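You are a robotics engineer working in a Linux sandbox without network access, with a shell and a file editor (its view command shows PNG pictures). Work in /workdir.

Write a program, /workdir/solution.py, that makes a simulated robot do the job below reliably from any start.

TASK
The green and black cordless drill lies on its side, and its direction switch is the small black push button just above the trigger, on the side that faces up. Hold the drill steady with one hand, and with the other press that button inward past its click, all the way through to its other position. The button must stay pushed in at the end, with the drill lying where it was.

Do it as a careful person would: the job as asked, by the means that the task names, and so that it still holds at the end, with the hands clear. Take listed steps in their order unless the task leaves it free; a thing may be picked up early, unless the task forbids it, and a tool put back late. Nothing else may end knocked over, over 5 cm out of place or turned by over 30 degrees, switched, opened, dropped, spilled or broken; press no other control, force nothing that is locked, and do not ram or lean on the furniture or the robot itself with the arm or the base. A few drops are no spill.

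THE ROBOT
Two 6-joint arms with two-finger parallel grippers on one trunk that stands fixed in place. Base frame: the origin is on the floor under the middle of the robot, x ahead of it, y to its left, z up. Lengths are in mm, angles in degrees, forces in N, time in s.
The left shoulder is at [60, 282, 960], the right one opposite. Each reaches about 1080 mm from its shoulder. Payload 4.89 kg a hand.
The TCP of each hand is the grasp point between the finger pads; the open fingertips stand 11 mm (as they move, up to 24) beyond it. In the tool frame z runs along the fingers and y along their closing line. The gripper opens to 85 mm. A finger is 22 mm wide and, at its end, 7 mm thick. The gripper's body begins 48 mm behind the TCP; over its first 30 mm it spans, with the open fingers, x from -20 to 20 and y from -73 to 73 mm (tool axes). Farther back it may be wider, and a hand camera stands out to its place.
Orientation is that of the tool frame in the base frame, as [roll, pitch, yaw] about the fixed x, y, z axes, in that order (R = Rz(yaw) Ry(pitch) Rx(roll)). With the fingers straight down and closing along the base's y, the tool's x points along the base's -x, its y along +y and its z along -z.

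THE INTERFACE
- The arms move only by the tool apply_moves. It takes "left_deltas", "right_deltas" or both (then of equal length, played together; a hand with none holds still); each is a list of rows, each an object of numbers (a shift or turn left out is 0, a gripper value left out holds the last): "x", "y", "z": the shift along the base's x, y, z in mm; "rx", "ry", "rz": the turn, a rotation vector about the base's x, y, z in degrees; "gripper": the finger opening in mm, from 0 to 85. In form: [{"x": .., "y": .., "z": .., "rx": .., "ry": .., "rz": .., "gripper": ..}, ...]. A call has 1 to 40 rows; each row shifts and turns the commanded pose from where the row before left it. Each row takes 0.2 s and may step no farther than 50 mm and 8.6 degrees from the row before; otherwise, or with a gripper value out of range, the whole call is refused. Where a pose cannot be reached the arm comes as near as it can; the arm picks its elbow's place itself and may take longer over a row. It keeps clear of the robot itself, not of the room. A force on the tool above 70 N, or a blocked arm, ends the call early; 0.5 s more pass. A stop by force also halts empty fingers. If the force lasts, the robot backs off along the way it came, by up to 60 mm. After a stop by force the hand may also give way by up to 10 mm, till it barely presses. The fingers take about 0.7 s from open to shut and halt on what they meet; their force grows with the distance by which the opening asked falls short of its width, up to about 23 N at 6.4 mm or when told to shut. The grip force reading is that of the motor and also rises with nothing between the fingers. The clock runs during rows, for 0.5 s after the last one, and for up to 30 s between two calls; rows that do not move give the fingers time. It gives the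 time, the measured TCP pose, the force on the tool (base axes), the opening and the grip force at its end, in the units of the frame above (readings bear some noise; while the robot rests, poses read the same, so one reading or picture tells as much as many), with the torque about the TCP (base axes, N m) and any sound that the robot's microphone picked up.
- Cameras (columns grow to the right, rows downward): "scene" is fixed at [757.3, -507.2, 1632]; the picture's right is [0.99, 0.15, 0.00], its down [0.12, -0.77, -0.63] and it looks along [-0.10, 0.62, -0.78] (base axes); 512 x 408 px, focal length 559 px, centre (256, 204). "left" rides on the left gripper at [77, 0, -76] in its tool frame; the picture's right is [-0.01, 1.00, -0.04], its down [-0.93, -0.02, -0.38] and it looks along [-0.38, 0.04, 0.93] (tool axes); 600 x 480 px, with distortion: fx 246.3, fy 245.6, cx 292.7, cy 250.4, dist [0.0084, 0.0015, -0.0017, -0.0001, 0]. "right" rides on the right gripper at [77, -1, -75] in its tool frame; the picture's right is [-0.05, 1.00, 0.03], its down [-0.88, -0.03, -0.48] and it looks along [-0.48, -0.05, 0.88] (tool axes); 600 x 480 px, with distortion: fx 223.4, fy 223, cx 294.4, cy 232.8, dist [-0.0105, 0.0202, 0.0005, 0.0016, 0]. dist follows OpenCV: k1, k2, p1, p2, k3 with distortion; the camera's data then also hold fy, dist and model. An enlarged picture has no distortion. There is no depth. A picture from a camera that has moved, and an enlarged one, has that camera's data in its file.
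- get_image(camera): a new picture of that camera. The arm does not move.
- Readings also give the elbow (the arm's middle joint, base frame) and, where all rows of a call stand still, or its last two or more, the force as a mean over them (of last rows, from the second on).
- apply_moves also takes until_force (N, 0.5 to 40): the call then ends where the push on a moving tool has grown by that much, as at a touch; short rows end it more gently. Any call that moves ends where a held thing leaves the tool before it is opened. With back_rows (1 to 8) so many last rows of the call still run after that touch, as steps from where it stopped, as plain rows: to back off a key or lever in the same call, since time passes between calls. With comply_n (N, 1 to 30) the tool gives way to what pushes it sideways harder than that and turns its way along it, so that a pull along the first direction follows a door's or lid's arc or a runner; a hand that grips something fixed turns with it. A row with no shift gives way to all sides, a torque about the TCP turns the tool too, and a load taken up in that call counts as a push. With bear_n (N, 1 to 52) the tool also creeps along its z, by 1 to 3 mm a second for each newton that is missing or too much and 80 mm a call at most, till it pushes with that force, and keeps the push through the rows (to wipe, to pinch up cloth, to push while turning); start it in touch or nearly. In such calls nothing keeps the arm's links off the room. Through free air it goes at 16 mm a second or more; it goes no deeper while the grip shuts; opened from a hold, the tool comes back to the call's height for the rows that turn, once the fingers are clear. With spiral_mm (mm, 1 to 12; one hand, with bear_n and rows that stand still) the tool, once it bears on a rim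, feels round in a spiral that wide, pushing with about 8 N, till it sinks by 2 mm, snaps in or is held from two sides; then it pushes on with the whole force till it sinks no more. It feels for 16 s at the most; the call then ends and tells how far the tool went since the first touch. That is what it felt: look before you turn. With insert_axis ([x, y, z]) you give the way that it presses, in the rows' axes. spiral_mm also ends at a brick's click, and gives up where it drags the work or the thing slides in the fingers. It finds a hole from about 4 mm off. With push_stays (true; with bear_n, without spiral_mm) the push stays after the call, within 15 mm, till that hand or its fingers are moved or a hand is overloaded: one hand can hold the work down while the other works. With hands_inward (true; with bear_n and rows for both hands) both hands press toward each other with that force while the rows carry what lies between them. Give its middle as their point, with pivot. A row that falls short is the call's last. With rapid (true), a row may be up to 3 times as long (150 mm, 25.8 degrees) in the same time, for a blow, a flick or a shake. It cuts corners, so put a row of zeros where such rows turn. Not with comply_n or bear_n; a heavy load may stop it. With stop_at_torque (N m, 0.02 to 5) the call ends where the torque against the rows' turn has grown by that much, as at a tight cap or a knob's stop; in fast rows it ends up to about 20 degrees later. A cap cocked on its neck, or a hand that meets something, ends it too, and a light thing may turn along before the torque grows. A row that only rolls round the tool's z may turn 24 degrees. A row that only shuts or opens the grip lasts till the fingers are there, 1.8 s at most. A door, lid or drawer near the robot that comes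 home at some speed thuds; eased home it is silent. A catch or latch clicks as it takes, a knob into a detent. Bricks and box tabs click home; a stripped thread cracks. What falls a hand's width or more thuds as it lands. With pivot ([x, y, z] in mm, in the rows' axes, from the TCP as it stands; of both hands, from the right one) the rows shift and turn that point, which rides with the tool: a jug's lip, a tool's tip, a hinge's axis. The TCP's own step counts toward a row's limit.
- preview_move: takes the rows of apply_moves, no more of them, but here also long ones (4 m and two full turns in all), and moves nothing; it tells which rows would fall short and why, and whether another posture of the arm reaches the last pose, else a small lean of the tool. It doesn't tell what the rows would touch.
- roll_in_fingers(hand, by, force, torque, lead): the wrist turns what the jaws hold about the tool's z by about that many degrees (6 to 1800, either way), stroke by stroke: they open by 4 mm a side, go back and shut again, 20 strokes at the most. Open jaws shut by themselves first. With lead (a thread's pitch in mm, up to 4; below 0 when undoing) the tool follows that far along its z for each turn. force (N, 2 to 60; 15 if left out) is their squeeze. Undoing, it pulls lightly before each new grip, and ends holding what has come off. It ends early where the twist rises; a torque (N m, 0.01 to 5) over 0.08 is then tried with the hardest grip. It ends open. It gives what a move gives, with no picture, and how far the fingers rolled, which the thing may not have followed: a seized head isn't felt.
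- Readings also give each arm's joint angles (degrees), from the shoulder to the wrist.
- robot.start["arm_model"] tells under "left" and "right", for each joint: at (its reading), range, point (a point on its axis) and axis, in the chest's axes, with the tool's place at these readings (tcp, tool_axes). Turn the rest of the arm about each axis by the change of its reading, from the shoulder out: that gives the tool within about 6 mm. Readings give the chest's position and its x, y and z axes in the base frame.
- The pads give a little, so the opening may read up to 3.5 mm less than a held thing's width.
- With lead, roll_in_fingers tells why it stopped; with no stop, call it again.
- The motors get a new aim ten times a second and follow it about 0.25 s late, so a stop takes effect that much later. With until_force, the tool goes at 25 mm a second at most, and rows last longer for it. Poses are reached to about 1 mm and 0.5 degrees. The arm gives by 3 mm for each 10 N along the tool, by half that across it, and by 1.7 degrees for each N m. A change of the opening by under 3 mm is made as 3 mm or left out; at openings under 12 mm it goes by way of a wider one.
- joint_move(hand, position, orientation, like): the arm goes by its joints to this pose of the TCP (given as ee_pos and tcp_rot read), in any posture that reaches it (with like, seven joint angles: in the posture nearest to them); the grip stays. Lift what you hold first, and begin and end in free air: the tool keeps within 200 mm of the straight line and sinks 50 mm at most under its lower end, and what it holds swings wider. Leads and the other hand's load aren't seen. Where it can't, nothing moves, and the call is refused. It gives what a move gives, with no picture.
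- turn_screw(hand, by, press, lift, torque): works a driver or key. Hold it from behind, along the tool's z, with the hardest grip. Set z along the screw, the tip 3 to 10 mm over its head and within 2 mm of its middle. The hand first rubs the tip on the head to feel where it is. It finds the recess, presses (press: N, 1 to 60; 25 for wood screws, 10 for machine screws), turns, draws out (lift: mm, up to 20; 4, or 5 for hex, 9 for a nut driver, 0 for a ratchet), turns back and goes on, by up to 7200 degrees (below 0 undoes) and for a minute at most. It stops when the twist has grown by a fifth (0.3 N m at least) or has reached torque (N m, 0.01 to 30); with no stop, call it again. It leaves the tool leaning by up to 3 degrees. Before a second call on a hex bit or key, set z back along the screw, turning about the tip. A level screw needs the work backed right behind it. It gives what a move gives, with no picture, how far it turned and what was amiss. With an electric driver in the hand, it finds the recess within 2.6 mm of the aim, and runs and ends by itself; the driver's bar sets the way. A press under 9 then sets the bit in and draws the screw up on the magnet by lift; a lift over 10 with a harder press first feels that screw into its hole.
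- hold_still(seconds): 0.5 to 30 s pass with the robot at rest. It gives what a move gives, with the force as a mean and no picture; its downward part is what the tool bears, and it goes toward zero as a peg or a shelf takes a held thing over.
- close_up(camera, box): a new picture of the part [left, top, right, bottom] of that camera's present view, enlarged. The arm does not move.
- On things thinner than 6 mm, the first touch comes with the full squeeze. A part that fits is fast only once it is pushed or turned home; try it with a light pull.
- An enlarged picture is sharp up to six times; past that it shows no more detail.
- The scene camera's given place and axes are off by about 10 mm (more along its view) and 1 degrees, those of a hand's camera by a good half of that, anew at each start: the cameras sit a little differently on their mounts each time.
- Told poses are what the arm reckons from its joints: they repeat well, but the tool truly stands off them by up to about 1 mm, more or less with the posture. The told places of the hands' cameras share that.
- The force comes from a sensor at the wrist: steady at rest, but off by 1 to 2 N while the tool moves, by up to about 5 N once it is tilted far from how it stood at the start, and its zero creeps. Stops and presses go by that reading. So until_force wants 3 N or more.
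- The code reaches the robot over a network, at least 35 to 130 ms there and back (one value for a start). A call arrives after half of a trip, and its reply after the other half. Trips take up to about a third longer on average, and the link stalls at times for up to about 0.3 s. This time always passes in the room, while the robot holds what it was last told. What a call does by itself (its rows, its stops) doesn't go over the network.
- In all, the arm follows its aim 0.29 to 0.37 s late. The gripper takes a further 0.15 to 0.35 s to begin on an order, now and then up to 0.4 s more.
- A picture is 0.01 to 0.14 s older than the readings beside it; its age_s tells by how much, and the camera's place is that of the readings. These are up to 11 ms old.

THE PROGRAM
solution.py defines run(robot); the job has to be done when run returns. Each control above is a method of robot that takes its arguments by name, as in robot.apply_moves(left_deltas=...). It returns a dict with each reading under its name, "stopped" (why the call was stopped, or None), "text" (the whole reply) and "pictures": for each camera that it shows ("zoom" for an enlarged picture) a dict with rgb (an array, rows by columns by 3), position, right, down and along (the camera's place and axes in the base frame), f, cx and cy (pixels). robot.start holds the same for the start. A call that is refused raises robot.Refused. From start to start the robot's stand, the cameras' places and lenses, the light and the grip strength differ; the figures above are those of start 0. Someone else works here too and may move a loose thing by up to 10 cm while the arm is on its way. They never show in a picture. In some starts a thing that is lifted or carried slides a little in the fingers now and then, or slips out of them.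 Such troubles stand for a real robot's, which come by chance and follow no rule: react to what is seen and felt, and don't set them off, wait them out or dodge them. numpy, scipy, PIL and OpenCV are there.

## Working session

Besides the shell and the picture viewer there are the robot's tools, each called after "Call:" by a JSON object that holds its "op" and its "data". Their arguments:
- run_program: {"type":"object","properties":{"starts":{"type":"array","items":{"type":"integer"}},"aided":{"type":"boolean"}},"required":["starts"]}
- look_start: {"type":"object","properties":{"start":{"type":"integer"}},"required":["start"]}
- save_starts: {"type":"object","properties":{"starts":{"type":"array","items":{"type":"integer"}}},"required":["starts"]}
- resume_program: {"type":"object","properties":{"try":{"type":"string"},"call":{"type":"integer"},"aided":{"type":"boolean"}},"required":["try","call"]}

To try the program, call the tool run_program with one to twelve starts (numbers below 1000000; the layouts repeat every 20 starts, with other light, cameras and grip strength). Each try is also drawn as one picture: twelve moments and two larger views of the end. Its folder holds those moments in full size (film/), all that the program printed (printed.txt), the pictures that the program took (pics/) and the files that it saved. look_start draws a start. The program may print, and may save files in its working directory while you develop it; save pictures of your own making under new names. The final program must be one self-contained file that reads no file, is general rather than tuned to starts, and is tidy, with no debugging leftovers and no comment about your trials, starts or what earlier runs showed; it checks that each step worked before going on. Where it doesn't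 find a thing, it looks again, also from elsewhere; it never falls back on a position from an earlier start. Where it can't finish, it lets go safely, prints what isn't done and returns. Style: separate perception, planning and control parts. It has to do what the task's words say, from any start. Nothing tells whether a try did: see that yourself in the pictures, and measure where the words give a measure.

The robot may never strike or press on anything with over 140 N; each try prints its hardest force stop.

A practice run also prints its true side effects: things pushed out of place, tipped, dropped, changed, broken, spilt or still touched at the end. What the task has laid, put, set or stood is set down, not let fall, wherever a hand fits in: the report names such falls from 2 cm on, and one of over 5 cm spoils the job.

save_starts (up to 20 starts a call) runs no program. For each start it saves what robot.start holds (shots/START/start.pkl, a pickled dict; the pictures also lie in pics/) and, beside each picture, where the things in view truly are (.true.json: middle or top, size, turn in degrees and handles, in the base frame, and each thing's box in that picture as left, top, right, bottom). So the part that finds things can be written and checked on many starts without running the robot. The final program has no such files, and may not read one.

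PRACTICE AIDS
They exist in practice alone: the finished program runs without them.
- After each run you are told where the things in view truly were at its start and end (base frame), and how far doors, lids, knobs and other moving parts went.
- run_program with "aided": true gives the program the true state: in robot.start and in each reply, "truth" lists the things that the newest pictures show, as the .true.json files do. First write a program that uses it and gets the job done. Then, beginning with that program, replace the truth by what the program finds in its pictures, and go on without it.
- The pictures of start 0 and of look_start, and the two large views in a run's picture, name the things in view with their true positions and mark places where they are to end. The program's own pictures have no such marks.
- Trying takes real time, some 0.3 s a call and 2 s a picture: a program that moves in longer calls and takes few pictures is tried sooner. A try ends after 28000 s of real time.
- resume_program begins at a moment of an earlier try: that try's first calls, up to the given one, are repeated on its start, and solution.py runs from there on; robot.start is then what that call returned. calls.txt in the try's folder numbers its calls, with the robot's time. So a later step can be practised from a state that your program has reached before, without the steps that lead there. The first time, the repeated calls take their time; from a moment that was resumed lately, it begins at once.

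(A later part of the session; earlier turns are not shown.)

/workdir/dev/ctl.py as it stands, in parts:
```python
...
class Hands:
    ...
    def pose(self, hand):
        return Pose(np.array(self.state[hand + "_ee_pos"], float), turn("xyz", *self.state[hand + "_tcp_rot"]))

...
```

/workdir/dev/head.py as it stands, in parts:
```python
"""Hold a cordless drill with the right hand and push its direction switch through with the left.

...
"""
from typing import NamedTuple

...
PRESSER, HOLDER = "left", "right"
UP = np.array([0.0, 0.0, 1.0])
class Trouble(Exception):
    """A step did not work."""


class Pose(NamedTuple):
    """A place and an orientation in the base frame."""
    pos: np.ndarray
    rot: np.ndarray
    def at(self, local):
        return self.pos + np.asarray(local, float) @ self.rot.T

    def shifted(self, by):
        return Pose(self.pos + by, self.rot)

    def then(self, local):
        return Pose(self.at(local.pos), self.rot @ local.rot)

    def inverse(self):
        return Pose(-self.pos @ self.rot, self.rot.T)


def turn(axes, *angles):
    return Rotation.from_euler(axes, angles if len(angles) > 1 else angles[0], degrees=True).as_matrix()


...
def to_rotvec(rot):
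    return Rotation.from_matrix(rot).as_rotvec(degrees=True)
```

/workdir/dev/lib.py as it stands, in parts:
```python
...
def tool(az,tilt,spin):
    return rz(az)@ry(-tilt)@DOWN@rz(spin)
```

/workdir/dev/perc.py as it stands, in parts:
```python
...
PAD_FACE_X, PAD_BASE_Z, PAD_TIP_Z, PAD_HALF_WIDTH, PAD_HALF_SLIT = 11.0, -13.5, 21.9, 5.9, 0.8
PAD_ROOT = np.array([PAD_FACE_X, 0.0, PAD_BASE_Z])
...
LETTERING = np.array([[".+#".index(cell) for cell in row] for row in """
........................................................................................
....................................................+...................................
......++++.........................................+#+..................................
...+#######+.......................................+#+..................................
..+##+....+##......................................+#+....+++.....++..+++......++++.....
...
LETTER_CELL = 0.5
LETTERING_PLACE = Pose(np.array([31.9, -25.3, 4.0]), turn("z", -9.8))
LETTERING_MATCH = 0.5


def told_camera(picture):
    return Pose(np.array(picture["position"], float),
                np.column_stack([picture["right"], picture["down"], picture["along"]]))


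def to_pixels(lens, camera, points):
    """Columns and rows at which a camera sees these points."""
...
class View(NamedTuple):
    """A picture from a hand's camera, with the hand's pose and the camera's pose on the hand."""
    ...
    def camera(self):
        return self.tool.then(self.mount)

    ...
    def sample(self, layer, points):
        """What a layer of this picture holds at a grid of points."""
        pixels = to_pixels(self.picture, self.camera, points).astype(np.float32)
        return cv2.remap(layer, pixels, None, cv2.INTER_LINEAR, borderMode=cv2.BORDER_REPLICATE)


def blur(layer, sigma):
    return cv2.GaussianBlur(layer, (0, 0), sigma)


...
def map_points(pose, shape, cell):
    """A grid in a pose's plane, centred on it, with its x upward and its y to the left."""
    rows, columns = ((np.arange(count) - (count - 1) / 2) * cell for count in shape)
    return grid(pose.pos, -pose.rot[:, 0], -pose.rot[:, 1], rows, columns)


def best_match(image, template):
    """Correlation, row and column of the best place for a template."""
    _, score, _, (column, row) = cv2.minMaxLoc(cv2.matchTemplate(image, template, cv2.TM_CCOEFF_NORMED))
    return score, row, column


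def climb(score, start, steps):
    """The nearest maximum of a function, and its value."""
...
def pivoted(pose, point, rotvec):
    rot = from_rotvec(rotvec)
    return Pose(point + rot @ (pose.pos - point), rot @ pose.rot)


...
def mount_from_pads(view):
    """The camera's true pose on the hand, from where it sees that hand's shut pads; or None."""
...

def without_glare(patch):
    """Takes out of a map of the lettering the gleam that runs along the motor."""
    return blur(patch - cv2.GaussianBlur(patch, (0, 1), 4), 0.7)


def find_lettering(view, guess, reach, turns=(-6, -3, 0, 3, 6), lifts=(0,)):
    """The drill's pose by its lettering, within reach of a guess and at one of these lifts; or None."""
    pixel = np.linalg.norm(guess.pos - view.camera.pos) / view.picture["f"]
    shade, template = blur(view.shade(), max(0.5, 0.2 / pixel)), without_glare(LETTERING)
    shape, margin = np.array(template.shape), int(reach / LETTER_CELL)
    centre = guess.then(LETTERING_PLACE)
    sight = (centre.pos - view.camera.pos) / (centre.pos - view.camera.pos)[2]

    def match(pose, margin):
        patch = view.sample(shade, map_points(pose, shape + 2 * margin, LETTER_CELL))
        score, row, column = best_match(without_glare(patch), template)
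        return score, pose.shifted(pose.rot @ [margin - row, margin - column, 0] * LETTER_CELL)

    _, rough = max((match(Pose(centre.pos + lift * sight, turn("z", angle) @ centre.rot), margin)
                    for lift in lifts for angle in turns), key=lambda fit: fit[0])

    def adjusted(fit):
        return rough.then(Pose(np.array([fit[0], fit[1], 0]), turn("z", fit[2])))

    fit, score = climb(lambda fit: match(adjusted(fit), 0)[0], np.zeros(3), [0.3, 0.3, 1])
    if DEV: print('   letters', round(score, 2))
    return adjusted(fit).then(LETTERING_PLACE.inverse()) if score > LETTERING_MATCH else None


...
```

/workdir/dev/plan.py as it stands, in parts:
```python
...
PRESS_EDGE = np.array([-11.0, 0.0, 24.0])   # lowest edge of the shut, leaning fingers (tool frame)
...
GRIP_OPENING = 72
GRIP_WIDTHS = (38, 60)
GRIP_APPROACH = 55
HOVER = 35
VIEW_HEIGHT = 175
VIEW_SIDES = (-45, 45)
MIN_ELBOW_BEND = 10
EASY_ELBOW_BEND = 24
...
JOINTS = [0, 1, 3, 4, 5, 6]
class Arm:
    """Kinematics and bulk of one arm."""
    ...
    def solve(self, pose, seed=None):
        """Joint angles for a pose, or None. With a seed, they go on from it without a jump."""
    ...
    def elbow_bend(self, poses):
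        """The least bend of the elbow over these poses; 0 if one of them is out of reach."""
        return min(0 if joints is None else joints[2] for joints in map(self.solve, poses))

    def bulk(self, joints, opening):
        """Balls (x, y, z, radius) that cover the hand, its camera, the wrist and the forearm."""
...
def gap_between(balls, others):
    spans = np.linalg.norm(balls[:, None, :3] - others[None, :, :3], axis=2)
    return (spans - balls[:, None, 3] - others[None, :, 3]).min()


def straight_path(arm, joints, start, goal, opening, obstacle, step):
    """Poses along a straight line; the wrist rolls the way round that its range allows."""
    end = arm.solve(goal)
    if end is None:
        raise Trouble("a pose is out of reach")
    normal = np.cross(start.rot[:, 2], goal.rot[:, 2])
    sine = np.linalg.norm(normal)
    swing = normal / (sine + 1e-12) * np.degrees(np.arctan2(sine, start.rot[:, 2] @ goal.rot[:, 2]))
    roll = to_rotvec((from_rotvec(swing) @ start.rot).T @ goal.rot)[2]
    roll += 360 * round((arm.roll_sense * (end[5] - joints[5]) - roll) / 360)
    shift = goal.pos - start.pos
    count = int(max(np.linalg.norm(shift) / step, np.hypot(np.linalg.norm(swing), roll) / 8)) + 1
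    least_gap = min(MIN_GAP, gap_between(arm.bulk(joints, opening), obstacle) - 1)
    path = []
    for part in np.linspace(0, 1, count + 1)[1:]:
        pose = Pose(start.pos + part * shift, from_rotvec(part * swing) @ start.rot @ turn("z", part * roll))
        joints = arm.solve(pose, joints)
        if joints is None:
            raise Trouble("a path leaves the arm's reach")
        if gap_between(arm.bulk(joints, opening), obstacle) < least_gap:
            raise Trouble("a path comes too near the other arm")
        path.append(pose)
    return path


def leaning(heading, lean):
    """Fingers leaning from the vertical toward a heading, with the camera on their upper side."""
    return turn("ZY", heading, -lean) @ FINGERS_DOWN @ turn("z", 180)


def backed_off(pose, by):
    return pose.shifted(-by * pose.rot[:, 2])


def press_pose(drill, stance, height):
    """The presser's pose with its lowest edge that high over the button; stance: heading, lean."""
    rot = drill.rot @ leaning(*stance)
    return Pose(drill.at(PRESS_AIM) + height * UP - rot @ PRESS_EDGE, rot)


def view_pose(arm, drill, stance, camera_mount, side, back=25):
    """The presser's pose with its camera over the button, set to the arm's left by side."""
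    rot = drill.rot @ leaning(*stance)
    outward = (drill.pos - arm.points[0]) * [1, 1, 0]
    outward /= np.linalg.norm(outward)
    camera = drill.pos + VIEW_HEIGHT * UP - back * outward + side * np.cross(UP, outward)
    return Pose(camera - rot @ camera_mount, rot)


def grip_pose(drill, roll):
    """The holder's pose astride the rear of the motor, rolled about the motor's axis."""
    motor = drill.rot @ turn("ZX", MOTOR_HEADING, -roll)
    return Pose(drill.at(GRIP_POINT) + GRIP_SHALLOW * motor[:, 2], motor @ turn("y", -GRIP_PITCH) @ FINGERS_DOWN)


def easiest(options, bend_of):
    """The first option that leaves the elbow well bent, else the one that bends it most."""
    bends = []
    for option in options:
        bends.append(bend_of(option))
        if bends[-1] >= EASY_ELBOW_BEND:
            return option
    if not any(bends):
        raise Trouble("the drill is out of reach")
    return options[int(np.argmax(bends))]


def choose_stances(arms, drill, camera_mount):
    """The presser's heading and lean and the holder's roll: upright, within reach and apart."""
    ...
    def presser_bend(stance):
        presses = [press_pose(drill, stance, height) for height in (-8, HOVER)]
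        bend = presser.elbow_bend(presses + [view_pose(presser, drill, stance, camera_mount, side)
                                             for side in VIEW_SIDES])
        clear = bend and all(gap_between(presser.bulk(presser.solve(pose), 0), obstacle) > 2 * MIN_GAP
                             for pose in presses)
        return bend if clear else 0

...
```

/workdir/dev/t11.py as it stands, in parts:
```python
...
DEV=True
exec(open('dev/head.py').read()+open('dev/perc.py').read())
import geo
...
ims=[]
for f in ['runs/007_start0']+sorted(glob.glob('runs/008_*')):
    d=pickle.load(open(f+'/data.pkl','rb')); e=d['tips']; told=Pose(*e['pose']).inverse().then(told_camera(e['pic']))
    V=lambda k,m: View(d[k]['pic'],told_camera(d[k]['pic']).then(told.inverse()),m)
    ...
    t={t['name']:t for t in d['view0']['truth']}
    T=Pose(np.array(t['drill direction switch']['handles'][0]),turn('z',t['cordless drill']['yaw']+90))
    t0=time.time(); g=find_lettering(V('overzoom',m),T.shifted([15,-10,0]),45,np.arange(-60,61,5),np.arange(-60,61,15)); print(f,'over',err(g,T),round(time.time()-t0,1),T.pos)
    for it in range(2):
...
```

View /workdir/dev/a.png

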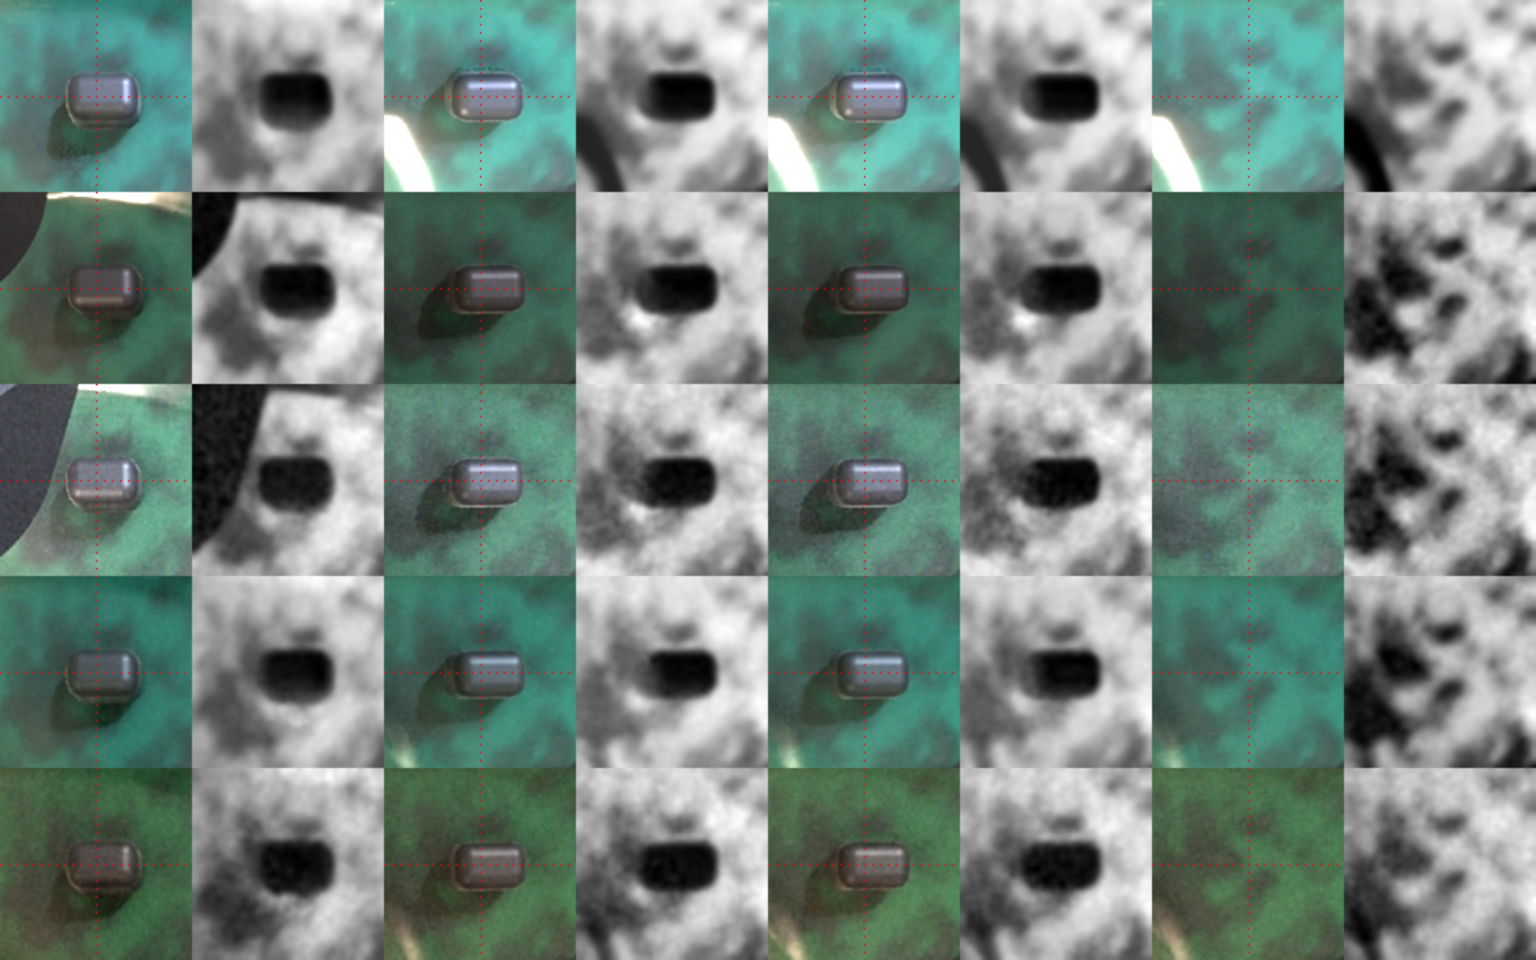

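```bash
cd /workdir; cat > dev/t12.py <<'E'
import pickle,sys,glob,time; sys.path.insert(0,'dev')
DEV=False
src=open('dev/head.py').read()+open('dev/perc.py').read().replace("if DEV: print('   letters', round(score, 2))","S.append(round(score,2))")
exec(src); LETTERING_MATCH=-1
def hp(p,s=4): return p - cv2.GaussianBlur(p, (0, 1), s)
def lcn(p,eps):
    q=blur(hp(p),0.7); return q/np.sqrt(cv2.GaussianBlur(q*q,(0,0),sigmaX=6,sigmaY=1.5)+eps**2)
variants={'base':lambda p:blur(hp(p),0.7),'hp2':lambda p:blur(hp(p,2),0.6),'abs':lambda p:blur(hp(np.abs(cv2.Sobel(p,cv2.CV_32F,1,0,ksize=1))),0.6),'lcn':lambda p:lcn(p,0.1),
 'sq':lambda p:(lambda q:q*np.abs(q))(blur(hp(p),0.7))}
data=[]
for f in ['runs/007_start0']+sorted(glob.glob('runs/008_*')):
    d=pickle.load(open(f+'/data.pkl','rb')); e=d['tips']; told=Pose(*e['pose']).inverse().then(told_camera(e['pic']))
    V=lambda k,m: View(d[k]['pic'],told_camera(d[k]['pic']).then(told.inverse()),m)
    m=mount_from_pads(V('tips',told)); t={t['name']:t for t in d['view0']['truth']}
    T=Pose(np.array(t['drill direction switch']['handles'][0]),turn('z',t['cordless drill']['yaw']+90))
    data.append(([V(k,m) for k in('overzoom','view0','view1')],T))
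for n,fn in variants.items():
    without_glare=fn; print(n)
    for k in range(3):
        S=[]
        for vs,T in data: find_lettering(vs[k],T,10,lifts=(0,2))
        a=S;S=[]
        for vs,T in data: find_lettering(vs[k],T,70,turns=np.arange(30,330,6),lifts=(0,))
        print('  ',a,'false',S)
E
python3 dev/t12.py
cat > dev/t13.py <<'E'
import pickle,sys,glob,time; sys.path.insert(0,'dev')
DEV=False
exec(open('dev/head.py').read()+open('dev/perc.py').read())
ims=[]
for f in ['runs/007_start0']+sorted(glob.glob('runs/008_*')):
    d=pickle.load(open(f+'/data.pkl','rb')); rgb=d['over']['pic']['rgb'].astype(np.float32)
    c=blur(rgb,1.5); c=c*(c.mean()/c.mean(axis=(0,1)))
    g=(c[...,1]-np.maximum(c[...,0],0.7*c[...,2]+0.3*c[...,0]))/(c.mean(2)+15)
    dark=np.clip(1.3-c.mean(2)/c.mean(),0,1)
    m=blur(np.clip(g,0,.3)*dark,6)
    ims.append(np.vstack([rgb,np.dstack([m/m.max()*255]*3)])[:,50:550])
cv2.imwrite('dev/a.png',cv2.resize(np.hstack(ims).astype(np.uint8)[:,:,::-1],None,fx=.7,fy=.7,interpolation=cv2.INTER_AREA))
E
python3 dev/t13.py
```

```text
base
   [np.float64(0.97), np.float64(0.94), np.float64(0.94), np.float64(0.96), np.float64(0.96)] false [np.float64(0.39), np.float64(0.4), np.float64(0.4), np.float64(0.38), np.float64(0.38)]
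   [np.float64(0.98), np.float64(0.96), np.float64(0.98), np.float64(0.97), np.float64(0.96)] false [np.float64(0.38), np.float64(0.38), np.float64(0.4), np.float64(0.39), np.float64(0.38)]
   [np.float64(0.86), np.float64(0.59), np.float64(0.67), np.float64(0.66), np.float64(0.71)] false [np.float64(0.38), np.float64(0.36), np.float64(0.36), np.float64(0.35), np.float64(0.37)]
hp2
   [np.float64(0.96), np.float64(0.92), np.float64(0.93), np.float64(0.95), np.float64(0.95)] false [np.float64(0.46), np.float64(0.44), np.float64(0.43), np.float64(0.48), np.float64(0.47)]
   [np.float64(0.97), np.float64(0.96), np.float64(0.97), np.float64(0.97), np.float64(0.95)] false [np.float64(0.49), np.float64(0.42), np.float64(0.45), np.float64(0.42), np.float64(0.42)]
   [np.float64(0.85), np.float64(0.46), np.float64(0.58), np.float64(0.56), np.float64(0.63)] false [np.float64(0.46), np.float64(0.32), np.float64(0.3), np.float64(0.33), np.float64(0.37)]
abs
   [np.float64(0.89), np.float64(0.83), np.float64(0.86), np.float64(0.87), np.float64(0.87)] false [np.float64(0.41), np.float64(0.39), np.float64(0.38), np.float64(0.34), np.float64(0.33)]
   [np.float64(0.94), np.float64(0.9), np.float64(0.94), np.float64(0.92), np.float64(0.89)] false [np.float64(0.44), np.float64(0.41), np.float64(0.43), np.float64(0.42), np.float64(0.44)]
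   [np.float64(0.83), np.float64(0.67), np.float64(0.68), np.float64(0.66), np.float64(0.73)] false [np.float64(0.37), np.float64(0.32), np.float64(0.31), np.float64(0.32), np.float64(0.35)]
lcn
   [np.float64(0.97), np.float64(0.94), np.float64(0.94), np.float64(0.96), np.float64(0.96)] false [np.float64(0.37), np.float64(0.39), np.float64(0.39), np.float64(0.38), np.float64(0.35)]
   [np.float64(0.98), np.float64(0.96), np.float64(0.98), np.float64(0.97), np.float64(0.96)] false [np.float64(0.36), np.float64(0.36), np.float64(0.37), np.float64(0.37), np.float64(0.36)]
   [np.float64(0.85), np.float64(0.62), np.float64(0.71), np.float64(0.69), np.float64(0.7)] false [np.float64(0.36), np.float64(0.36), np.float64(0.37), np.float64(0.35), np.float64(0.37)]
sq
   [np.float64(0.95), np.float64(0.9), np.float64(0.9), np.float64(0.92), np.float64(0.94)] false [np.float64(0.38), np.float64(0.1), np.float64(0.37), np.float64(0.32), np.float64(0.37)]
   [np.float64(0.96), np.float64(0.94), np.float64(0.91), np.float64(0.96), np.float64(0.94)] false [np.float64(0.11), np.float64(0.1), np.float64(0.18), np.float64(0.07), np.float64(0.1)]
   [np.float64(0.82), np.float64(0.55), np.float64(0.6), np.float64(0.61), np.float64(0.68)] false [np.float64(0.06), np.float64(0.07), np.float64(0.07), np.float64(0.18), np.float64(0.32)]
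```

View /workdir/dev/a.png

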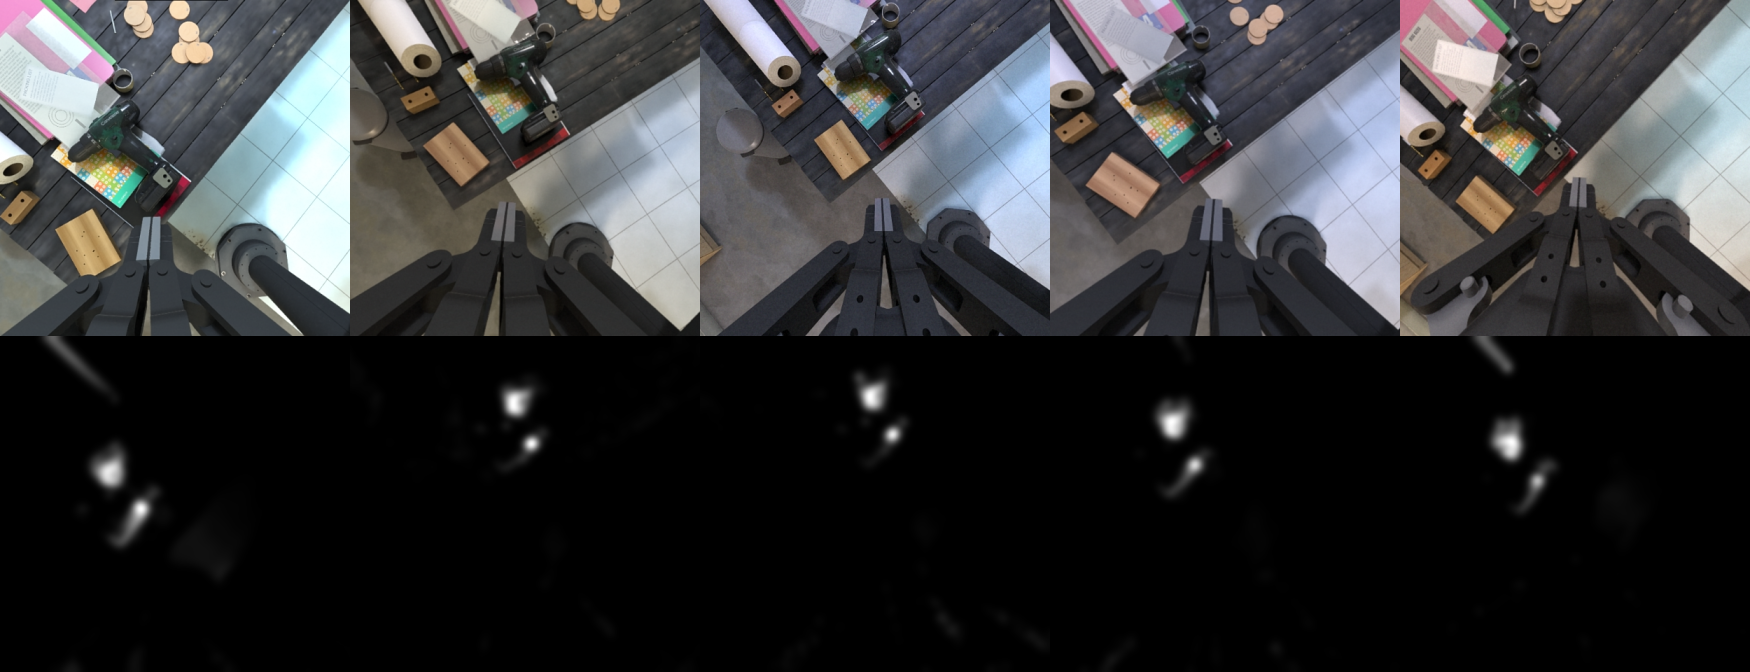

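```bash
cd /workdir; python3 - <<'E'
s=open('dev/perc.py').read()
s=s[:s.index('def without_glare')]
s=s.replace('LETTERING_PLACE = Pose(np.array([31.9, -25.3, 4.0]), turn("z", -9.8))\nLETTERING_MATCH = 0.5\n',
 'LETTERING_PLACE = Pose(np.array([31.9, -24.3, 4.0]), turn("z", -10.0))\nLETTERING_MATCH = 0.48\n\nBUTTON_HALF_SIZE = np.array([3.1, 4.4])\nBUTTON_MATCH = 0.6\n')
s+='''def greenness(colours):
    red, green, blue = np.moveaxis(colours, 2, 0)
    return (green - np.maximum(red, 0.3 * red + 0.7 * blue)) / (colours.mean(axis=2) + 15)


def dark_green_spots(view, distance, count=4):
    """Points that far below the camera where the picture is most like the drill's housing, best first."""
    colours, lens = blur(view.colours(), 1.5), view.picture
    colours *= colours.mean() / colours.mean(axis=(0, 1))
    darkness = np.clip(1.3 - colours.mean(axis=2) / colours.mean(), 0, 1)
    likeness = blur(np.clip(greenness(colours), 0, 0.3) * darkness, 7)
    for _ in range(count):
        column, row = cv2.minMaxLoc(likeness)[3]
        cv2.circle(likeness, (column, row), 30, 0, -1)
        sight = view.camera.rot @ [(column - lens["cx"]) / lens["f"], (row - lens["cy"]) / lens["f"], 1]
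        if sight[2] < -0.5:
            yield view.camera.pos - distance * sight / sight[2]


def strokes(patch):
    """Strokes and their edges in a map of the lettering, without the gleam that runs along the motor."""
    layers = np.dstack([patch, 1.5 * np.abs(cv2.Sobel(patch, cv2.CV_32F, 1, 0, ksize=1))])
    return blur(layers - cv2.GaussianBlur(layers, (0, 1), 4), 0.7)


def find_lettering(view, guess, reach, swing=9, rise=0):
    """The drill's pose by its lettering, within reach, swing (degrees) and rise of a guess; or None."""
    centre = guess.then(LETTERING_PLACE)
    sight = centre.pos - view.camera.pos
    shade = blur(view.shade(), max(0.5, 0.2 * view.picture["f"] / np.linalg.norm(sight)))
    template, margin = strokes(LETTERING), int(reach / LETTER_CELL)

    def match(pose, margin):
        patch = view.sample(shade, map_points(pose, np.add(LETTERING.shape, 2 * margin), LETTER_CELL))
        score, row, column = best_match(strokes(patch), template)
        return score, pose.shifted(pose.rot @ [margin - row, margin - column, 0] * LETTER_CELL)

    def spread(limit, step):
        return step * np.arange(-round(limit / step), round(limit / step) + 1)

    _, rough = max((match(Pose(centre.pos + farther * sight, turn("z", angle) @ centre.rot), margin)
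                    for farther in spread(rise / abs(sight[2]), 0.04) for angle in spread(swing, 4.5)),
                   key=lambda fit: fit[0])

    def adjusted(fit):
        return rough.then(Pose(np.array([fit[0], fit[1], 0]), turn("z", fit[2])))

    fit, score = climb(lambda fit: match(adjusted(fit), 0)[0], np.zeros(3), [0.3, 0.3, 1])
    if DEV: print('   letters', round(score, 2))
    return adjusted(fit).then(LETTERING_PLACE.inverse()) if score > LETTERING_MATCH else None


def triangulate(views, drills):
    """The drill's pose from two sightings, and the camera's mount rolled about the pads so that they meet."""
    sights = [view.camera.inverse().at(drill.at(LETTERING_PLACE.pos)) for view, drill in zip(views, drills)]

    def mount(roll):
        return pivoted(views[0].mount, PAD_ROOT, [0.0, 0.0, roll])

    def misses(fit):
        points = [view.tool.then(mount(fit[3])).inverse().at(fit[:3]) for view in views]
        return np.concatenate([np.cross(point, sight / np.linalg.norm(sight))
                               for point, sight in zip(points, sights)])

    fit = least_squares(misses, np.r_[drills[0].at(LETTERING_PLACE.pos), 0]).x
    if DEV: print('   roll', fit[3].round(2))
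    if abs(fit[3]) > 4 or abs(fit[2] - drills[0].at(LETTERING_PLACE.pos)[2]) > 15:
        raise Trouble("two views of the drill disagree")
    return Pose(fit[:3] - drills[0].rot @ LETTERING_PLACE.pos, drills[0].rot), mount(fit[3])


def find_button(view, drill):
    """The middle of the button's black cap where it stands out of the green housing; or None."""
    cell, margin = 0.2, 15
    cap = np.abs(map_points(Pose(np.zeros(3), np.eye(3)), (51, 65), cell)[..., :2]) / BUTTON_HALF_SIZE
    template = blur(((cap ** 4).sum(axis=2) > 1).astype(np.float32), 1.5)
    patch = view.sample(view.colours(), map_points(drill, np.add(template.shape, 2 * margin), cell))
    score, row, column = best_match(greenness(blur(patch, 1.5)), template)
    if DEV: print('   button', round(score, 2), np.round([(margin - row) * cell, (margin - column) * cell], 1))
    return drill.at([(margin - row) * cell, (margin - column) * cell, 0]) if score > BUTTON_MATCH else None


'''
open('dev/perc.py','w').write(s)
E
cat > dev/t11.py <<'E'
import pickle,sys,glob,time; sys.path.insert(0,'dev')
DEV=True
exec(open('dev/head.py').read()+open('dev/perc.py').read())
def err(d,T): e=T.inverse().then(d); return np.r_[e.pos,to_rotvec(e.rot)[2]].round(1)
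for f in ['runs/007_start0']+sorted(glob.glob('runs/008_*')):
    d=pickle.load(open(f+'/data.pkl','rb')); e=d['tips']; told=Pose(*e['pose']).inverse().then(told_camera(e['pic']))
    V=lambda k,m: View(d[k]['pic'],told_camera(d[k]['pic']).then(told.inverse()),m)
    m=mount_from_pads(V('tips',told))
    t={t['name']:t for t in d['view0']['truth']}
    T=Pose(np.array(t['drill direction switch']['handles'][0]),turn('z',t['cordless drill']['yaw']+90))
    sp=list(dark_green_spots(V('over',m),350)); print([T.inverse().at(p)[:2].round().tolist() for p in sp])
    t0=time.time(); g=find_lettering(V('overzoom',m),Pose(sp[0]-LETTERING_PLACE.pos,np.eye(3)),50,180,60); print(f,'over',g and err(g,T),round(time.time()-t0,1))
    vs=[V(k,m) for k in('view0','view1')]; ds=[find_lettering(v,g,15,rise=14) for v in vs]
    g,m=triangulate(vs,ds); print('  ->',err(g,T))
    for k in ('view0','view1','held','after'):
        v=V(k,m); gg=find_lettering(v,g,10); b=find_button(v,gg)
        if k=='view1': print(' =>',err(Pose(b,gg.rot),T))
E
python3 dev/t11.py | tr '\n' '~' | sed 's/~   / /g' | tr '~' '\n'
```

```text
pad 0.97 [ 0.71 -0.06 -0.06  0.03]
[[-85.0, 18.0], [14.0, 3.0], [-94.0, 59.0], [292.0, -135.0]] letters 0.29
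runs/007_start0 over None 6.0Traceback (most recent call last):
  File "/workdir/dev/t11.py", line 13, in <module>
    vs=[V(k,m) for k in('view0','view1')]; ds=[find_lettering(v,g,15,rise=14) for v in vs]
                                               ~~~~~~~~~~~~~~^^^^^^^^^^^^^^^^
  File "<string>", line 239, in find_lettering
AttributeError: 'NoneType' object has no attribute 'then'
```

```bash
cd /workdir; sed -i 's/likeness = blur(np.clip(greenness(colours), 0, 0.3) \* darkness, 7)/likeness = blur(np.clip(greenness(colours), 0, 0.15) * darkness, 10)/' dev/perc.py; python3 dev/t11.py | tr '\n' '~' | sed 's/~   / /g' | tr '~' '\n'
```

```text
pad 0.97 [ 0.71 -0.06 -0.06  0.03]
[[11.0, 2.0], [-86.0, 19.0], [27.0, -39.0], [-95.0, 60.0]] letters 0.81
runs/007_start0 over [ 3.9 -2.7 -5.2  0.3] 5.2 letters 0.92 letters 0.85 roll -0.07
  -> [ 0.  -1.1 -0.5  0.3] letters 0.95 button 0.88 [0.  0.2] letters 0.83 button 0.91 [0.2 0.2]
 => [ 0.3 -0.8 -0.5  0.1] letters 0.81 button 0.9 [0.2 0.4] letters 0.82 button 0.14 [3. 3.]
pad 0.96 [ 0.53 -0.04 -0.13  0.66]
[[14.0, 4.0], [-90.0, 26.0], [23.0, -48.0], [64.0, 1.0]] letters 0.86
runs/008_start13 over [-3.6 -1.8  4.2 -1.9] 5.4 letters 0.93 letters 0.55 roll -1.4
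  -> [-0.2  0.7  2.3 -1.6] letters 0.95 button 0.86 [-0.2  0.4] letters 0.65 button 0.86 [0.  0.6]
 => [-0.7  0.8  2.3 -0.3] letters 0.65 button 0.85 [0.  0.6] letters 0.64 button 0.17 [3. 3.]
pad 0.96 [ 1.12  0.03 -0.18 -0.66]
[[9.0, 8.0], [-89.0, 26.0], [59.0, 4.0], [24.0, -39.0]] letters 0.84
runs/008_start17 over [ 3.8 -3.2 -1.7  1. ] 4.4 letters 0.92 letters 0.63 roll 0.71
  -> [-0.1 -1.5  0.5  0.5] letters 0.96 button 0.82 [-0.2  0. ] letters 0.67 button 0.87 [-0.2  0.4]
 => [ 0.  -0.7  0.5 -0.1] letters 0.67 button 0.87 [-0.2  0.4] letters 0.66 button 0.14 [-1.   1.6]
pad 0.94 [ 1.49 -0.1  -0.03 -0.03]
[[9.0, 4.0], [-92.0, 22.0], [29.0, -39.0], [56.0, 1.0]] letters 0.87
runs/008_start18 over [ 0.5 -0.7 -1.8 -0.3] 4.3 letters 0.82 letters 0.63 roll 0.29
  -> [-0.4 -0.4  1.3 -0.4] letters 0.94 button 0.87 [0. 0.] letters 0.65 button 0.87 [0.  0.2]
 => [-0.2 -0.1  1.3 -0.7] letters 0.66 button 0.88 [0.  0.2] letters 0.64 button 0.19 [3. 3.]
pad 0.94 [ 2.12 -0.13 -0.14  0.46]
[[11.0, -5.0], [-91.0, 15.0], [38.0, -40.0], [56.0, 5.0]] letters 0.88
runs/008_start3 over [ 2.7 -2.5  0.6 -1.6] 4.5 letters 0.86 letters 0.69 roll -1.05
  -> [ 0.9 -0.2  2.2 -1.5] letters 0.95 button 0.75 [-0.4  0.8] letters 0.72 button 0.76 [-0.4  0.8]
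 => [ 0.1  0.   2.2 -0.6] letters 0.73 button 0.74 [-0.4  0.8] letters 0.72 button 0.11 [3. 3.]
```

```bash
cd /workdir; sed -i 's/^BUTTON_MATCH = 0.6/BUTTON_MATCH = 0.5/; s/np.array(\[31.9, -24.3, 4.0\]), turn("z", -10.0)/np.array([31.9, -24.6, 4.0]), turn("z", -10.2)/' dev/perc.py
python3 - <<'E'
s=open('dev/head.py').read()
s=s.replace('''    """A step did not work."""
''','''    """A step did not work."""


class NoWay(Trouble):
    """An arm has no free path to a pose; it has not moved."""
''')
open('dev/head.py','w').write(s)
s=open('dev/plan.py').read()
for m in ("a pose is out of reach","a path leaves the arm's reach","a path comes too near the other arm"):
    s=s.replace(f'Trouble("{m}")',f'NoWay("{m}")')
s=s.replace('VIEW_SIDES = (-45, 45)\n','''VIEWPOINTS = [(-45, 25), (45, 25), (45, 80), (0, 80)]  # to the arm's left of the button, and short of it
OVERVIEWS = [(790, 40), (790, -150), (790, 260), (600, 40), (950, 40)]
OVERVIEW_HEIGHT = 1180
OVERVIEW_DISTANCE = 350
''')
s=s.replace('''def view_pose(arm, drill, stance, camera_mount, side, back=25):
    """The presser's pose with its camera over the button, set to the arm's left by side."""
''','''def overview_pose(place, camera_mount):
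    """The presser's pose with its camera looking down on the bench from over this place."""
    rot = leaning(-45, 25)
    return Pose(np.array([*place, OVERVIEW_HEIGHT]) - rot @ camera_mount.pos, rot)


def view_pose(arm, drill, stance, camera_mount, viewpoint):
    """The presser's pose with its camera at a viewpoint over the button."""
    side, back = viewpoint
''').replace('return Pose(camera - rot @ camera_mount, rot)','return Pose(camera - rot @ camera_mount.pos, rot)')
s=s.replace('''        bend = presser.elbow_bend(presses + [view_pose(presser, drill, stance, camera_mount, side)
                                             for side in VIEW_SIDES])
''','''        views = [view_pose(presser, drill, stance, camera_mount, viewpoint) for viewpoint in VIEWPOINTS[:2]]
        bend = presser.elbow_bend(presses + views)
''')
s=s.replace('''def easiest(''','''def way_in(grip):
    """The holder's waypoints: well clear of the drill, just over its height, and lined up with the grip."""
    lined_up = backed_off(grip, GRIP_APPROACH)
    return lined_up.shifted([-60, -60, 120]), lined_up.shifted(35 * UP), lined_up


def easiest(''')
open('dev/plan.py','w').write(s)
E
cat > dev/ctl.py <<'E'
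# ---------------------------------------------------------------------------------------------
# Control
# ---------------------------------------------------------------------------------------------

ATTEMPTS = 4
GUARD_FORCE = 6
TOUCH_FORCE = 2.0
MAX_PUSH = 50
FEEL_FROM = 8        # height over the button at which the finger begins to feel its way
FULL_STROKE = 4.5    # the switch's middle position is 3 mm in, its far one 6 mm


class Hands:
    """Moves the arms and checks that they arrive."""

    def __init__(self, robot):
        self.robot = robot
        self.state = robot.start
        self.arms = {hand: Arm(robot.start, hand) for hand in (PRESSER, HOLDER)}

    def pose(self, hand):
        return Pose(np.array(self.state[hand + "_ee_pos"], float), turn("xyz", *self.state[hand + "_tcp_rot"]))

    def joints(self, hand):
        return np.array(self.state[hand + "_joint angles"], float)[JOINTS]

    def width(self, hand):
        return self.state[hand + "_width"]

    def play(self, hand, rows, **options):
        for first in range(0, len(rows), 40):
            self.state = self.robot.apply_moves(**{hand + "_deltas": rows[first:first + 40]}, **options)
            if self.state["stopped"]:
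                raise Trouble(f"the {hand} arm was stopped: {self.state['stopped']}")

    def set_opening(self, hand, opening):
        self.play(hand, [{"gripper": opening}])
        self.play(hand, [{}, {}])

    def move(self, hand, goal, opening=None, step=35, **options):
        other = HOLDER if hand == PRESSER else PRESSER
        obstacle = self.arms[other].bulk(self.joints(other), self.width(other))
        widest = max(self.width(hand), opening or 0)
        last, rows = self.pose(hand), []
        for pose in straight_path(self.arms[hand], self.joints(hand), last, goal, widest, obstacle, step):
            change = np.r_[pose.pos - last.pos, to_rotvec(pose.rot @ last.rot.T)]
            rows.append(dict(zip(("x", "y", "z", "rx", "ry", "rz"), change.tolist())))
            last = pose
        if opening is not None:
            rows[0]["gripper"] = opening
        self.play(hand, rows + [{}, {}], **options)
        miss = goal.inverse().then(self.pose(hand))
        if DEV: print(hand, self.state['t'], 'err', miss.pos.round(1), 'q', self.joints(hand)[[2, 5]], 'gap', round(gap_between(self.arms[hand].bulk(self.joints(hand), self.width(hand)), obstacle)))
        if np.linalg.norm(miss.pos) > 5 or np.linalg.norm(to_rotvec(miss.rot)) > 3:
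            raise Trouble(f"the {hand} arm did not arrive")

    def move_gently(self, hand, goal):
        self.move(hand, goal, step=5, until_force=GUARD_FORCE)


class Eye:
    """Takes pictures with the presser's camera."""

    def __init__(self, hands):
        self.hands = hands
        self.lens = hands.robot.start["pictures"][PRESSER]
        self.told_mount = self.mount = hands.pose(PRESSER).inverse().then(told_camera(self.lens))

    def view_of(self, picture):
        return View(picture, told_camera(picture).then(self.told_mount.inverse()), self.mount)

    def wide(self):
        return self.view_of(self.hands.robot.get_image(camera=PRESSER)["pictures"][PRESSER])

    def close_up(self, point, radius):
        camera = self.hands.pose(PRESSER).then(self.mount)
        size = np.array(np.shape(self.lens["rgb"])[1::-1])
        half = size * min(0.5, radius * self.lens["f"] / camera.inverse().at(point)[2] / size[1])
        centre = np.clip(to_pixels(self.lens, camera, point), half, size - half)
        box = np.r_[centre - half, centre + half].astype(int).tolist()
        return self.view_of(self.hands.robot.close_up(camera=PRESSER, box=box)["pictures"]["zoom"])

    def calibrate(self):
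        """Finds how the camera sits on its bracket, with the fingers shut; tells whether that worked."""
        self.mount = self.told_mount
        mount = mount_from_pads(self.close_up(self.hands.pose(PRESSER).at([PAD_FACE_X, 0, 3]), 26))
        self.mount = mount or self.mount
        return mount is not None


class Fingertip:
    """Lowers the presser a millimetre at a time, feeling for the button and its snaps."""

    def __init__(self, hands):
        self.hands = hands
        self.lowered = 0
        self.enough = MAX_PUSH
        hands.play(PRESSER, [{}] * 4)
        self.zero = hands.state[PRESSER + "_ft_force"][2]

    def height(self):
        return self.hands.pose(PRESSER).at(PRESS_EDGE)[2]

    def push(self):
        return self.hands.state[PRESSER + "_ft_force"][2] - self.zero

    def step(self):
        """Tells whether the switch snapped. A push well over that of a snap means its end stop."""
        height, push = self.height(), self.push()
        self.lowered += 1
        self.hands.play(PRESSER, [{"z": -1}, {}, {}])
        snapped = "click" in str(self.hands.state.get("heard")) or height - self.height() > 2.2
        if DEV: print(f'{self.height():.1f}/{self.push():.1f}' + 'c' * ('click' in str(self.hands.state.get('heard'))) + 's' * int(snapped), end=' ')
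        if snapped:
            self.enough = min(MAX_PUSH, 1.25 * push + 7)
        return snapped

    def touch(self):
        """Goes down until something is met, and returns its height."""
        for _ in range(FEEL_FROM + 14):
            height = self.height()
            if self.step():
                return height
            if self.push() > TOUCH_FORCE:
                return self.height()
        raise Trouble("the finger met no button")

    def push_home(self, top):
        for _ in range(MAX_PUSH):
            if self.push() > self.enough:
                return
            if self.height() < top - 12:
                break
            self.step()
        raise Trouble("the button met no stop")

    def rise(self):
        lowered, self.lowered = self.lowered, 0
        self.hands.play(PRESSER, [{"z": lowered / 5}] * 5 + [{}])
        if DEV: print()


class Job:
    """The steps of the job, each with its check."""

    def __init__(self, robot):
        self.hands = Hands(robot)
        self.eye = Eye(self.hands)
        self.drill = self.stance = self.roll = None
        self.way_back = []
        self.stroke = 0.0

    def survey(self):
        """Finds the drill from high over the bench."""
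        for place in OVERVIEWS:
            try:
                self.hands.move(PRESSER, overview_pose(place, self.eye.mount), opening=0)
            except NoWay:
                continue
            self.hands.set_opening(PRESSER, 0)
            if not self.eye.calibrate():
                continue
            for spot in dark_green_spots(self.eye.wide(), OVERVIEW_DISTANCE):
                guess = Pose(spot - LETTERING_PLACE.pos, np.eye(3))
                self.drill = find_lettering(self.eye.close_up(spot, 70), guess, reach=55, swing=180, rise=60)
                if self.drill:
                    return
        raise Trouble("the drill was not found")

    def sightings(self, viewpoints, rise=0):
        """Near views of the drill with the pose that each shows, one viewpoint after another."""
        for viewpoint in viewpoints:
            pose = view_pose(self.hands.arms[PRESSER], self.drill, self.stance, self.eye.mount, viewpoint)
            try:
                self.hands.move(PRESSER, pose, opening=85)
            except NoWay:
                continue
            view = self.eye.close_up(self.drill.at([15, -12, 0]), 52)
            drill = find_lettering(view, self.drill, reach=15, rise=rise)
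            if drill:
                yield view, drill
        raise Trouble("the drill is no longer seen where it was")

    def measure(self):
        """Fixes the drill's height from two viewpoints."""
        views, drills = zip(*islice(self.sightings(VIEWPOINTS, rise=14), 2))
        self.drill, self.eye.mount = triangulate(views, drills)

    def look(self, tolerance):
        """Checks that the drill lies where it was; tells whether its button stands out."""
        view, drill = next(self.sightings(VIEWPOINTS[1:]))
        button = find_button(view, drill)
        drill = drill if button is None else Pose(button, drill.rot)
        moved, self.drill = np.linalg.norm(drill.pos - self.drill.pos), drill
        if DEV: print('   drill', drill.pos.round(1), to_rotvec(drill.rot)[2].round(1), 'moved', moved.round(1))
        if moved > tolerance:
            raise Trouble(f"the drill has moved by {moved:.0f} mm")
        return button is not None

    def advance_holder(self, goal, gently):
        self.way_back.append((self.hands.pose(HOLDER), 10 if gently else 35))
        if gently:
            self.hands.move_gently(HOLDER, goal)
        else:
            self.hands.move(HOLDER, goal, opening=GRIP_OPENING)

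    def take_hold(self):
        """Grips the rear of the motor, looking before each stage whether the drill is still there."""
        for waypoint in way_in(grip_pose(self.drill, self.roll))[:2]:
            self.advance_holder(waypoint, gently=False)
        self.look(tolerance=15)
        grip = grip_pose(self.drill, self.roll)
        for waypoint in (way_in(grip)[2], grip):
            self.advance_holder(waypoint, gently=True)
        self.look(tolerance=4)
        self.hands.set_opening(HOLDER, 0)
        self.check_hold()
        self.look(tolerance=10)

    def check_hold(self):
        if DEV: print('   hold', self.hands.width(HOLDER), self.hands.state[HOLDER + '_grasp_force'], self.hands.state[HOLDER + '_ft_force'])
        if not GRIP_WIDTHS[0] < self.hands.width(HOLDER) < GRIP_WIDTHS[1]:
            raise Trouble("the motor is not between the fingers")

    def press(self):
        """Pushes the button to its stop, lets off, and feels how far in it has stayed."""
        hover = press_pose(self.drill, self.stance, HOVER)
        self.hands.move(PRESSER, hover, opening=0)
        self.hands.set_opening(PRESSER, 0)
        self.hands.move_gently(PRESSER, press_pose(self.drill, self.stance, FEEL_FROM))
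        self.check_hold()
        finger = Fingertip(self.hands)
        try:
            top = finger.touch()
            finger.push_home(top)
            finger.rise()
            self.stroke += top - finger.touch()
        finally:
            finger.rise()
        if DEV: print('   top', round(top - self.drill.pos[2], 1), 'stroke', round(self.stroke, 1))
        self.hands.move(PRESSER, hover)

    def is_pushed_in(self):
        return not self.look(tolerance=15) and self.stroke >= FULL_STROKE

    def let_go(self):
        """Opens the holder and takes it back the way it came."""
        if self.way_back:
            self.hands.set_opening(HOLDER, GRIP_OPENING)
        while self.way_back:
            pose, step = self.way_back.pop()
            self.hands.move(HOLDER, pose, step=step)

    def lift_presser(self):
        self.hands.move(PRESSER, backed_off(self.hands.pose(PRESSER), 80), step=20)

    def attempt(self):
        self.survey()
        self.stance, self.roll = choose_stances(self.hands.arms, self.drill, self.eye.mount)
        if DEV: print('stance', self.stance, self.roll, self.drill.pos.round(1))
        self.measure()
        if self.is_pushed_in():
            return
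        self.take_hold()
        self.press()
        self.look(tolerance=15)
        self.let_go()
        if not self.is_pushed_in():
            raise Trouble("the button has not stayed all the way in")


def succeeds(step, robot):
    try:
        step()
        return True
    except (Trouble, robot.Refused) as trouble:
        print(f"Trouble: {trouble}.")
        return False


def run(robot):
    job = Job(robot)
    for _ in range(ATTEMPTS):
        done = succeeds(job.attempt, robot)
        succeeds(job.lift_presser, robot)
        succeeds(job.let_go, robot)
        if done:
            print(f"Done: the direction switch went in by {job.stroke:.1f} mm and stays in.")
            return
    print("Not done: the direction switch is not pushed through to its other position.")
E
sed -i 's/^from typing import NamedTuple/from itertools import islice\nfrom typing import NamedTuple/' dev/head.py
cat > dev/build.sh <<'E'
#!/bin/bash
cd /workdir
if [ "$1" = dev ]; then (cat dev/head.py; echo "DEV = True"; cat dev/perc.py dev/plan.py dev/ctl.py) > solution.py
else cat dev/head.py dev/perc.py dev/plan.py dev/ctl.py | grep -v 'if DEV:' > solution.py; fi
python3 -c "import ast;ast.parse(open('solution.py').read())"; wc -l solution.py
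E
chmod +x dev/build.sh; dev/build.sh dev; tail -c 200 dev/plan.py | cat -A | tail -4
cat > dev/t14.py <<'E'
import pickle,json,time
exec(open('solution.py').read())
for s in range(20):
    st=pickle.load(open(f'shots/{s}/start.pkl','rb')); tr=None
    for cam in ('scene','left','right'):
        j=json.load(open(f'shots/{s}/pics/000_{cam}.true.json')); j=j if isinstance(j,list) else j.get('things',j)
        t=[t for t in j if t['name']=='cordless drill']
        if t: tr=t[0]
    D=turn('z',tr['yaw']+90); drill=Pose(np.array(tr['handles'][0])+D@[58.6,10,25],D)
    class R: start=st
    H=Hands(R); E=Eye(H); t0=time.time(); stance,roll=choose_stances(H.arms,drill,E.mount); L,Rr=H.arms['left'],H.arms['right']
    ob=Rr.bulk(Rr.solve(grip_pose(drill,roll)),72); home=Rr.bulk(H.joints('right'),85)
    def gap(p,o,ob): q=L.solve(p); return None if q is None else round(gap_between(L.bulk(q,o),ob))
    print(s,stance,roll,'hover85',gap(press_pose(drill,stance,35),85,ob),'views',[gap(view_pose(L,drill,stance,E.mount,v),85,ob) for v in VIEWPOINTS],'over',[gap(overview_pose(p,E.mount),0,home) for p in OVERVIEWS],round(time.time()-t0,1))
E
python3 dev/t14.py
```

```text
780 solution.py
    stances = [(heading, lean) for lean in (35, 40, 45, 50, 55, 60) for heading in (-50, -42, -35, -60, -25)]$
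    return easiest(stances, presser_bend), roll$
$
$
0 (-50, 35) 20 hover85 26 views [44, 88, 128, 107] over [279, 129, 463, 201, 350] 0.0
1 (-50, 35) 20 hover85 26 views [46, 91, 133, 109] over [209, 59, 397, 133, 281] 0.0
2 (-50, 35) 20 hover85 26 views [43, 86, 127, 104] over [225, 89, 408, 150, 306] 0.1
3 (-50, 35) 25 hover85 22 views [35, 83, 122, 99] over [182, 34, 368, 105, 257] 0.1
4 (-50, 35) 20 hover85 26 views [46, 88, 130, 109] over [156, 48, 322, 73, 269] 0.0
5 (-50, 35) 20 hover85 26 views [43, 87, 128, 107] over [213, 103, 383, 138, 318] 0.0
6 (-42, 35) 20 hover85 21 views [42, 84, 125, 104] over [304, 169, 493, 228, 386] 0.1
7 (-50, 35) 20 hover85 26 views [45, 95, 134, 111] over [213, 83, 396, 139, 298] 0.1
8 (-50, 35) 20 hover85 26 views [46, 90, 131, 110] over [200, 66, 404, 156, 287] 0.1
9 (-50, 35) 25 hover85 22 views [39, 91, 129, 105] over [196, 56, 390, 134, 272] 0.0
10 (-42, 35) 20 hover85 21 views [42, 81, 123, 103] over [353, 212, 548, 289, 433] 0.1
11 (-50, 35) 20 hover85 26 views [48, 95, 135, 113] over [368, 218, 567, 307, 438] 0.0
12 (-50, 35) 20 hover85 26 views [46, 87, 130, 109] over [210, 62, 393, 132, 283] 0.0
13 (-35, 50) 20 hover85 21 views [8, 55, 90, 68] over [305, 116, 522, 303, 351] 0.6
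14 (-50, 35) 20 hover85 26 views [42, 86, 126, 105] over [209, 60, 396, 133, 283] 0.0
15 (-50, 35) 20 hover85 26 views [42, 87, 127, 106] over [206, 66, 385, 127, 283] 0.0
16 (-50, 35) 20 hover85 26 views [44, 86, 127, 107] over [204, 72, 384, 126, 289] 0.0
17 (-35, 50) 20 hover85 21 views [14, 56, 93, 72] over [351, 166, 569, 336, 407] 0.5
18 (-50, 35) 20 hover85 26 views [45, 92, 132, 109] over [234, 105, 419, 161, 321] 0.0
19 (-50, 35) 20 hover85 26 views [44, 92, 131, 109] over [217, 81, 398, 139, 297] 0.0
```

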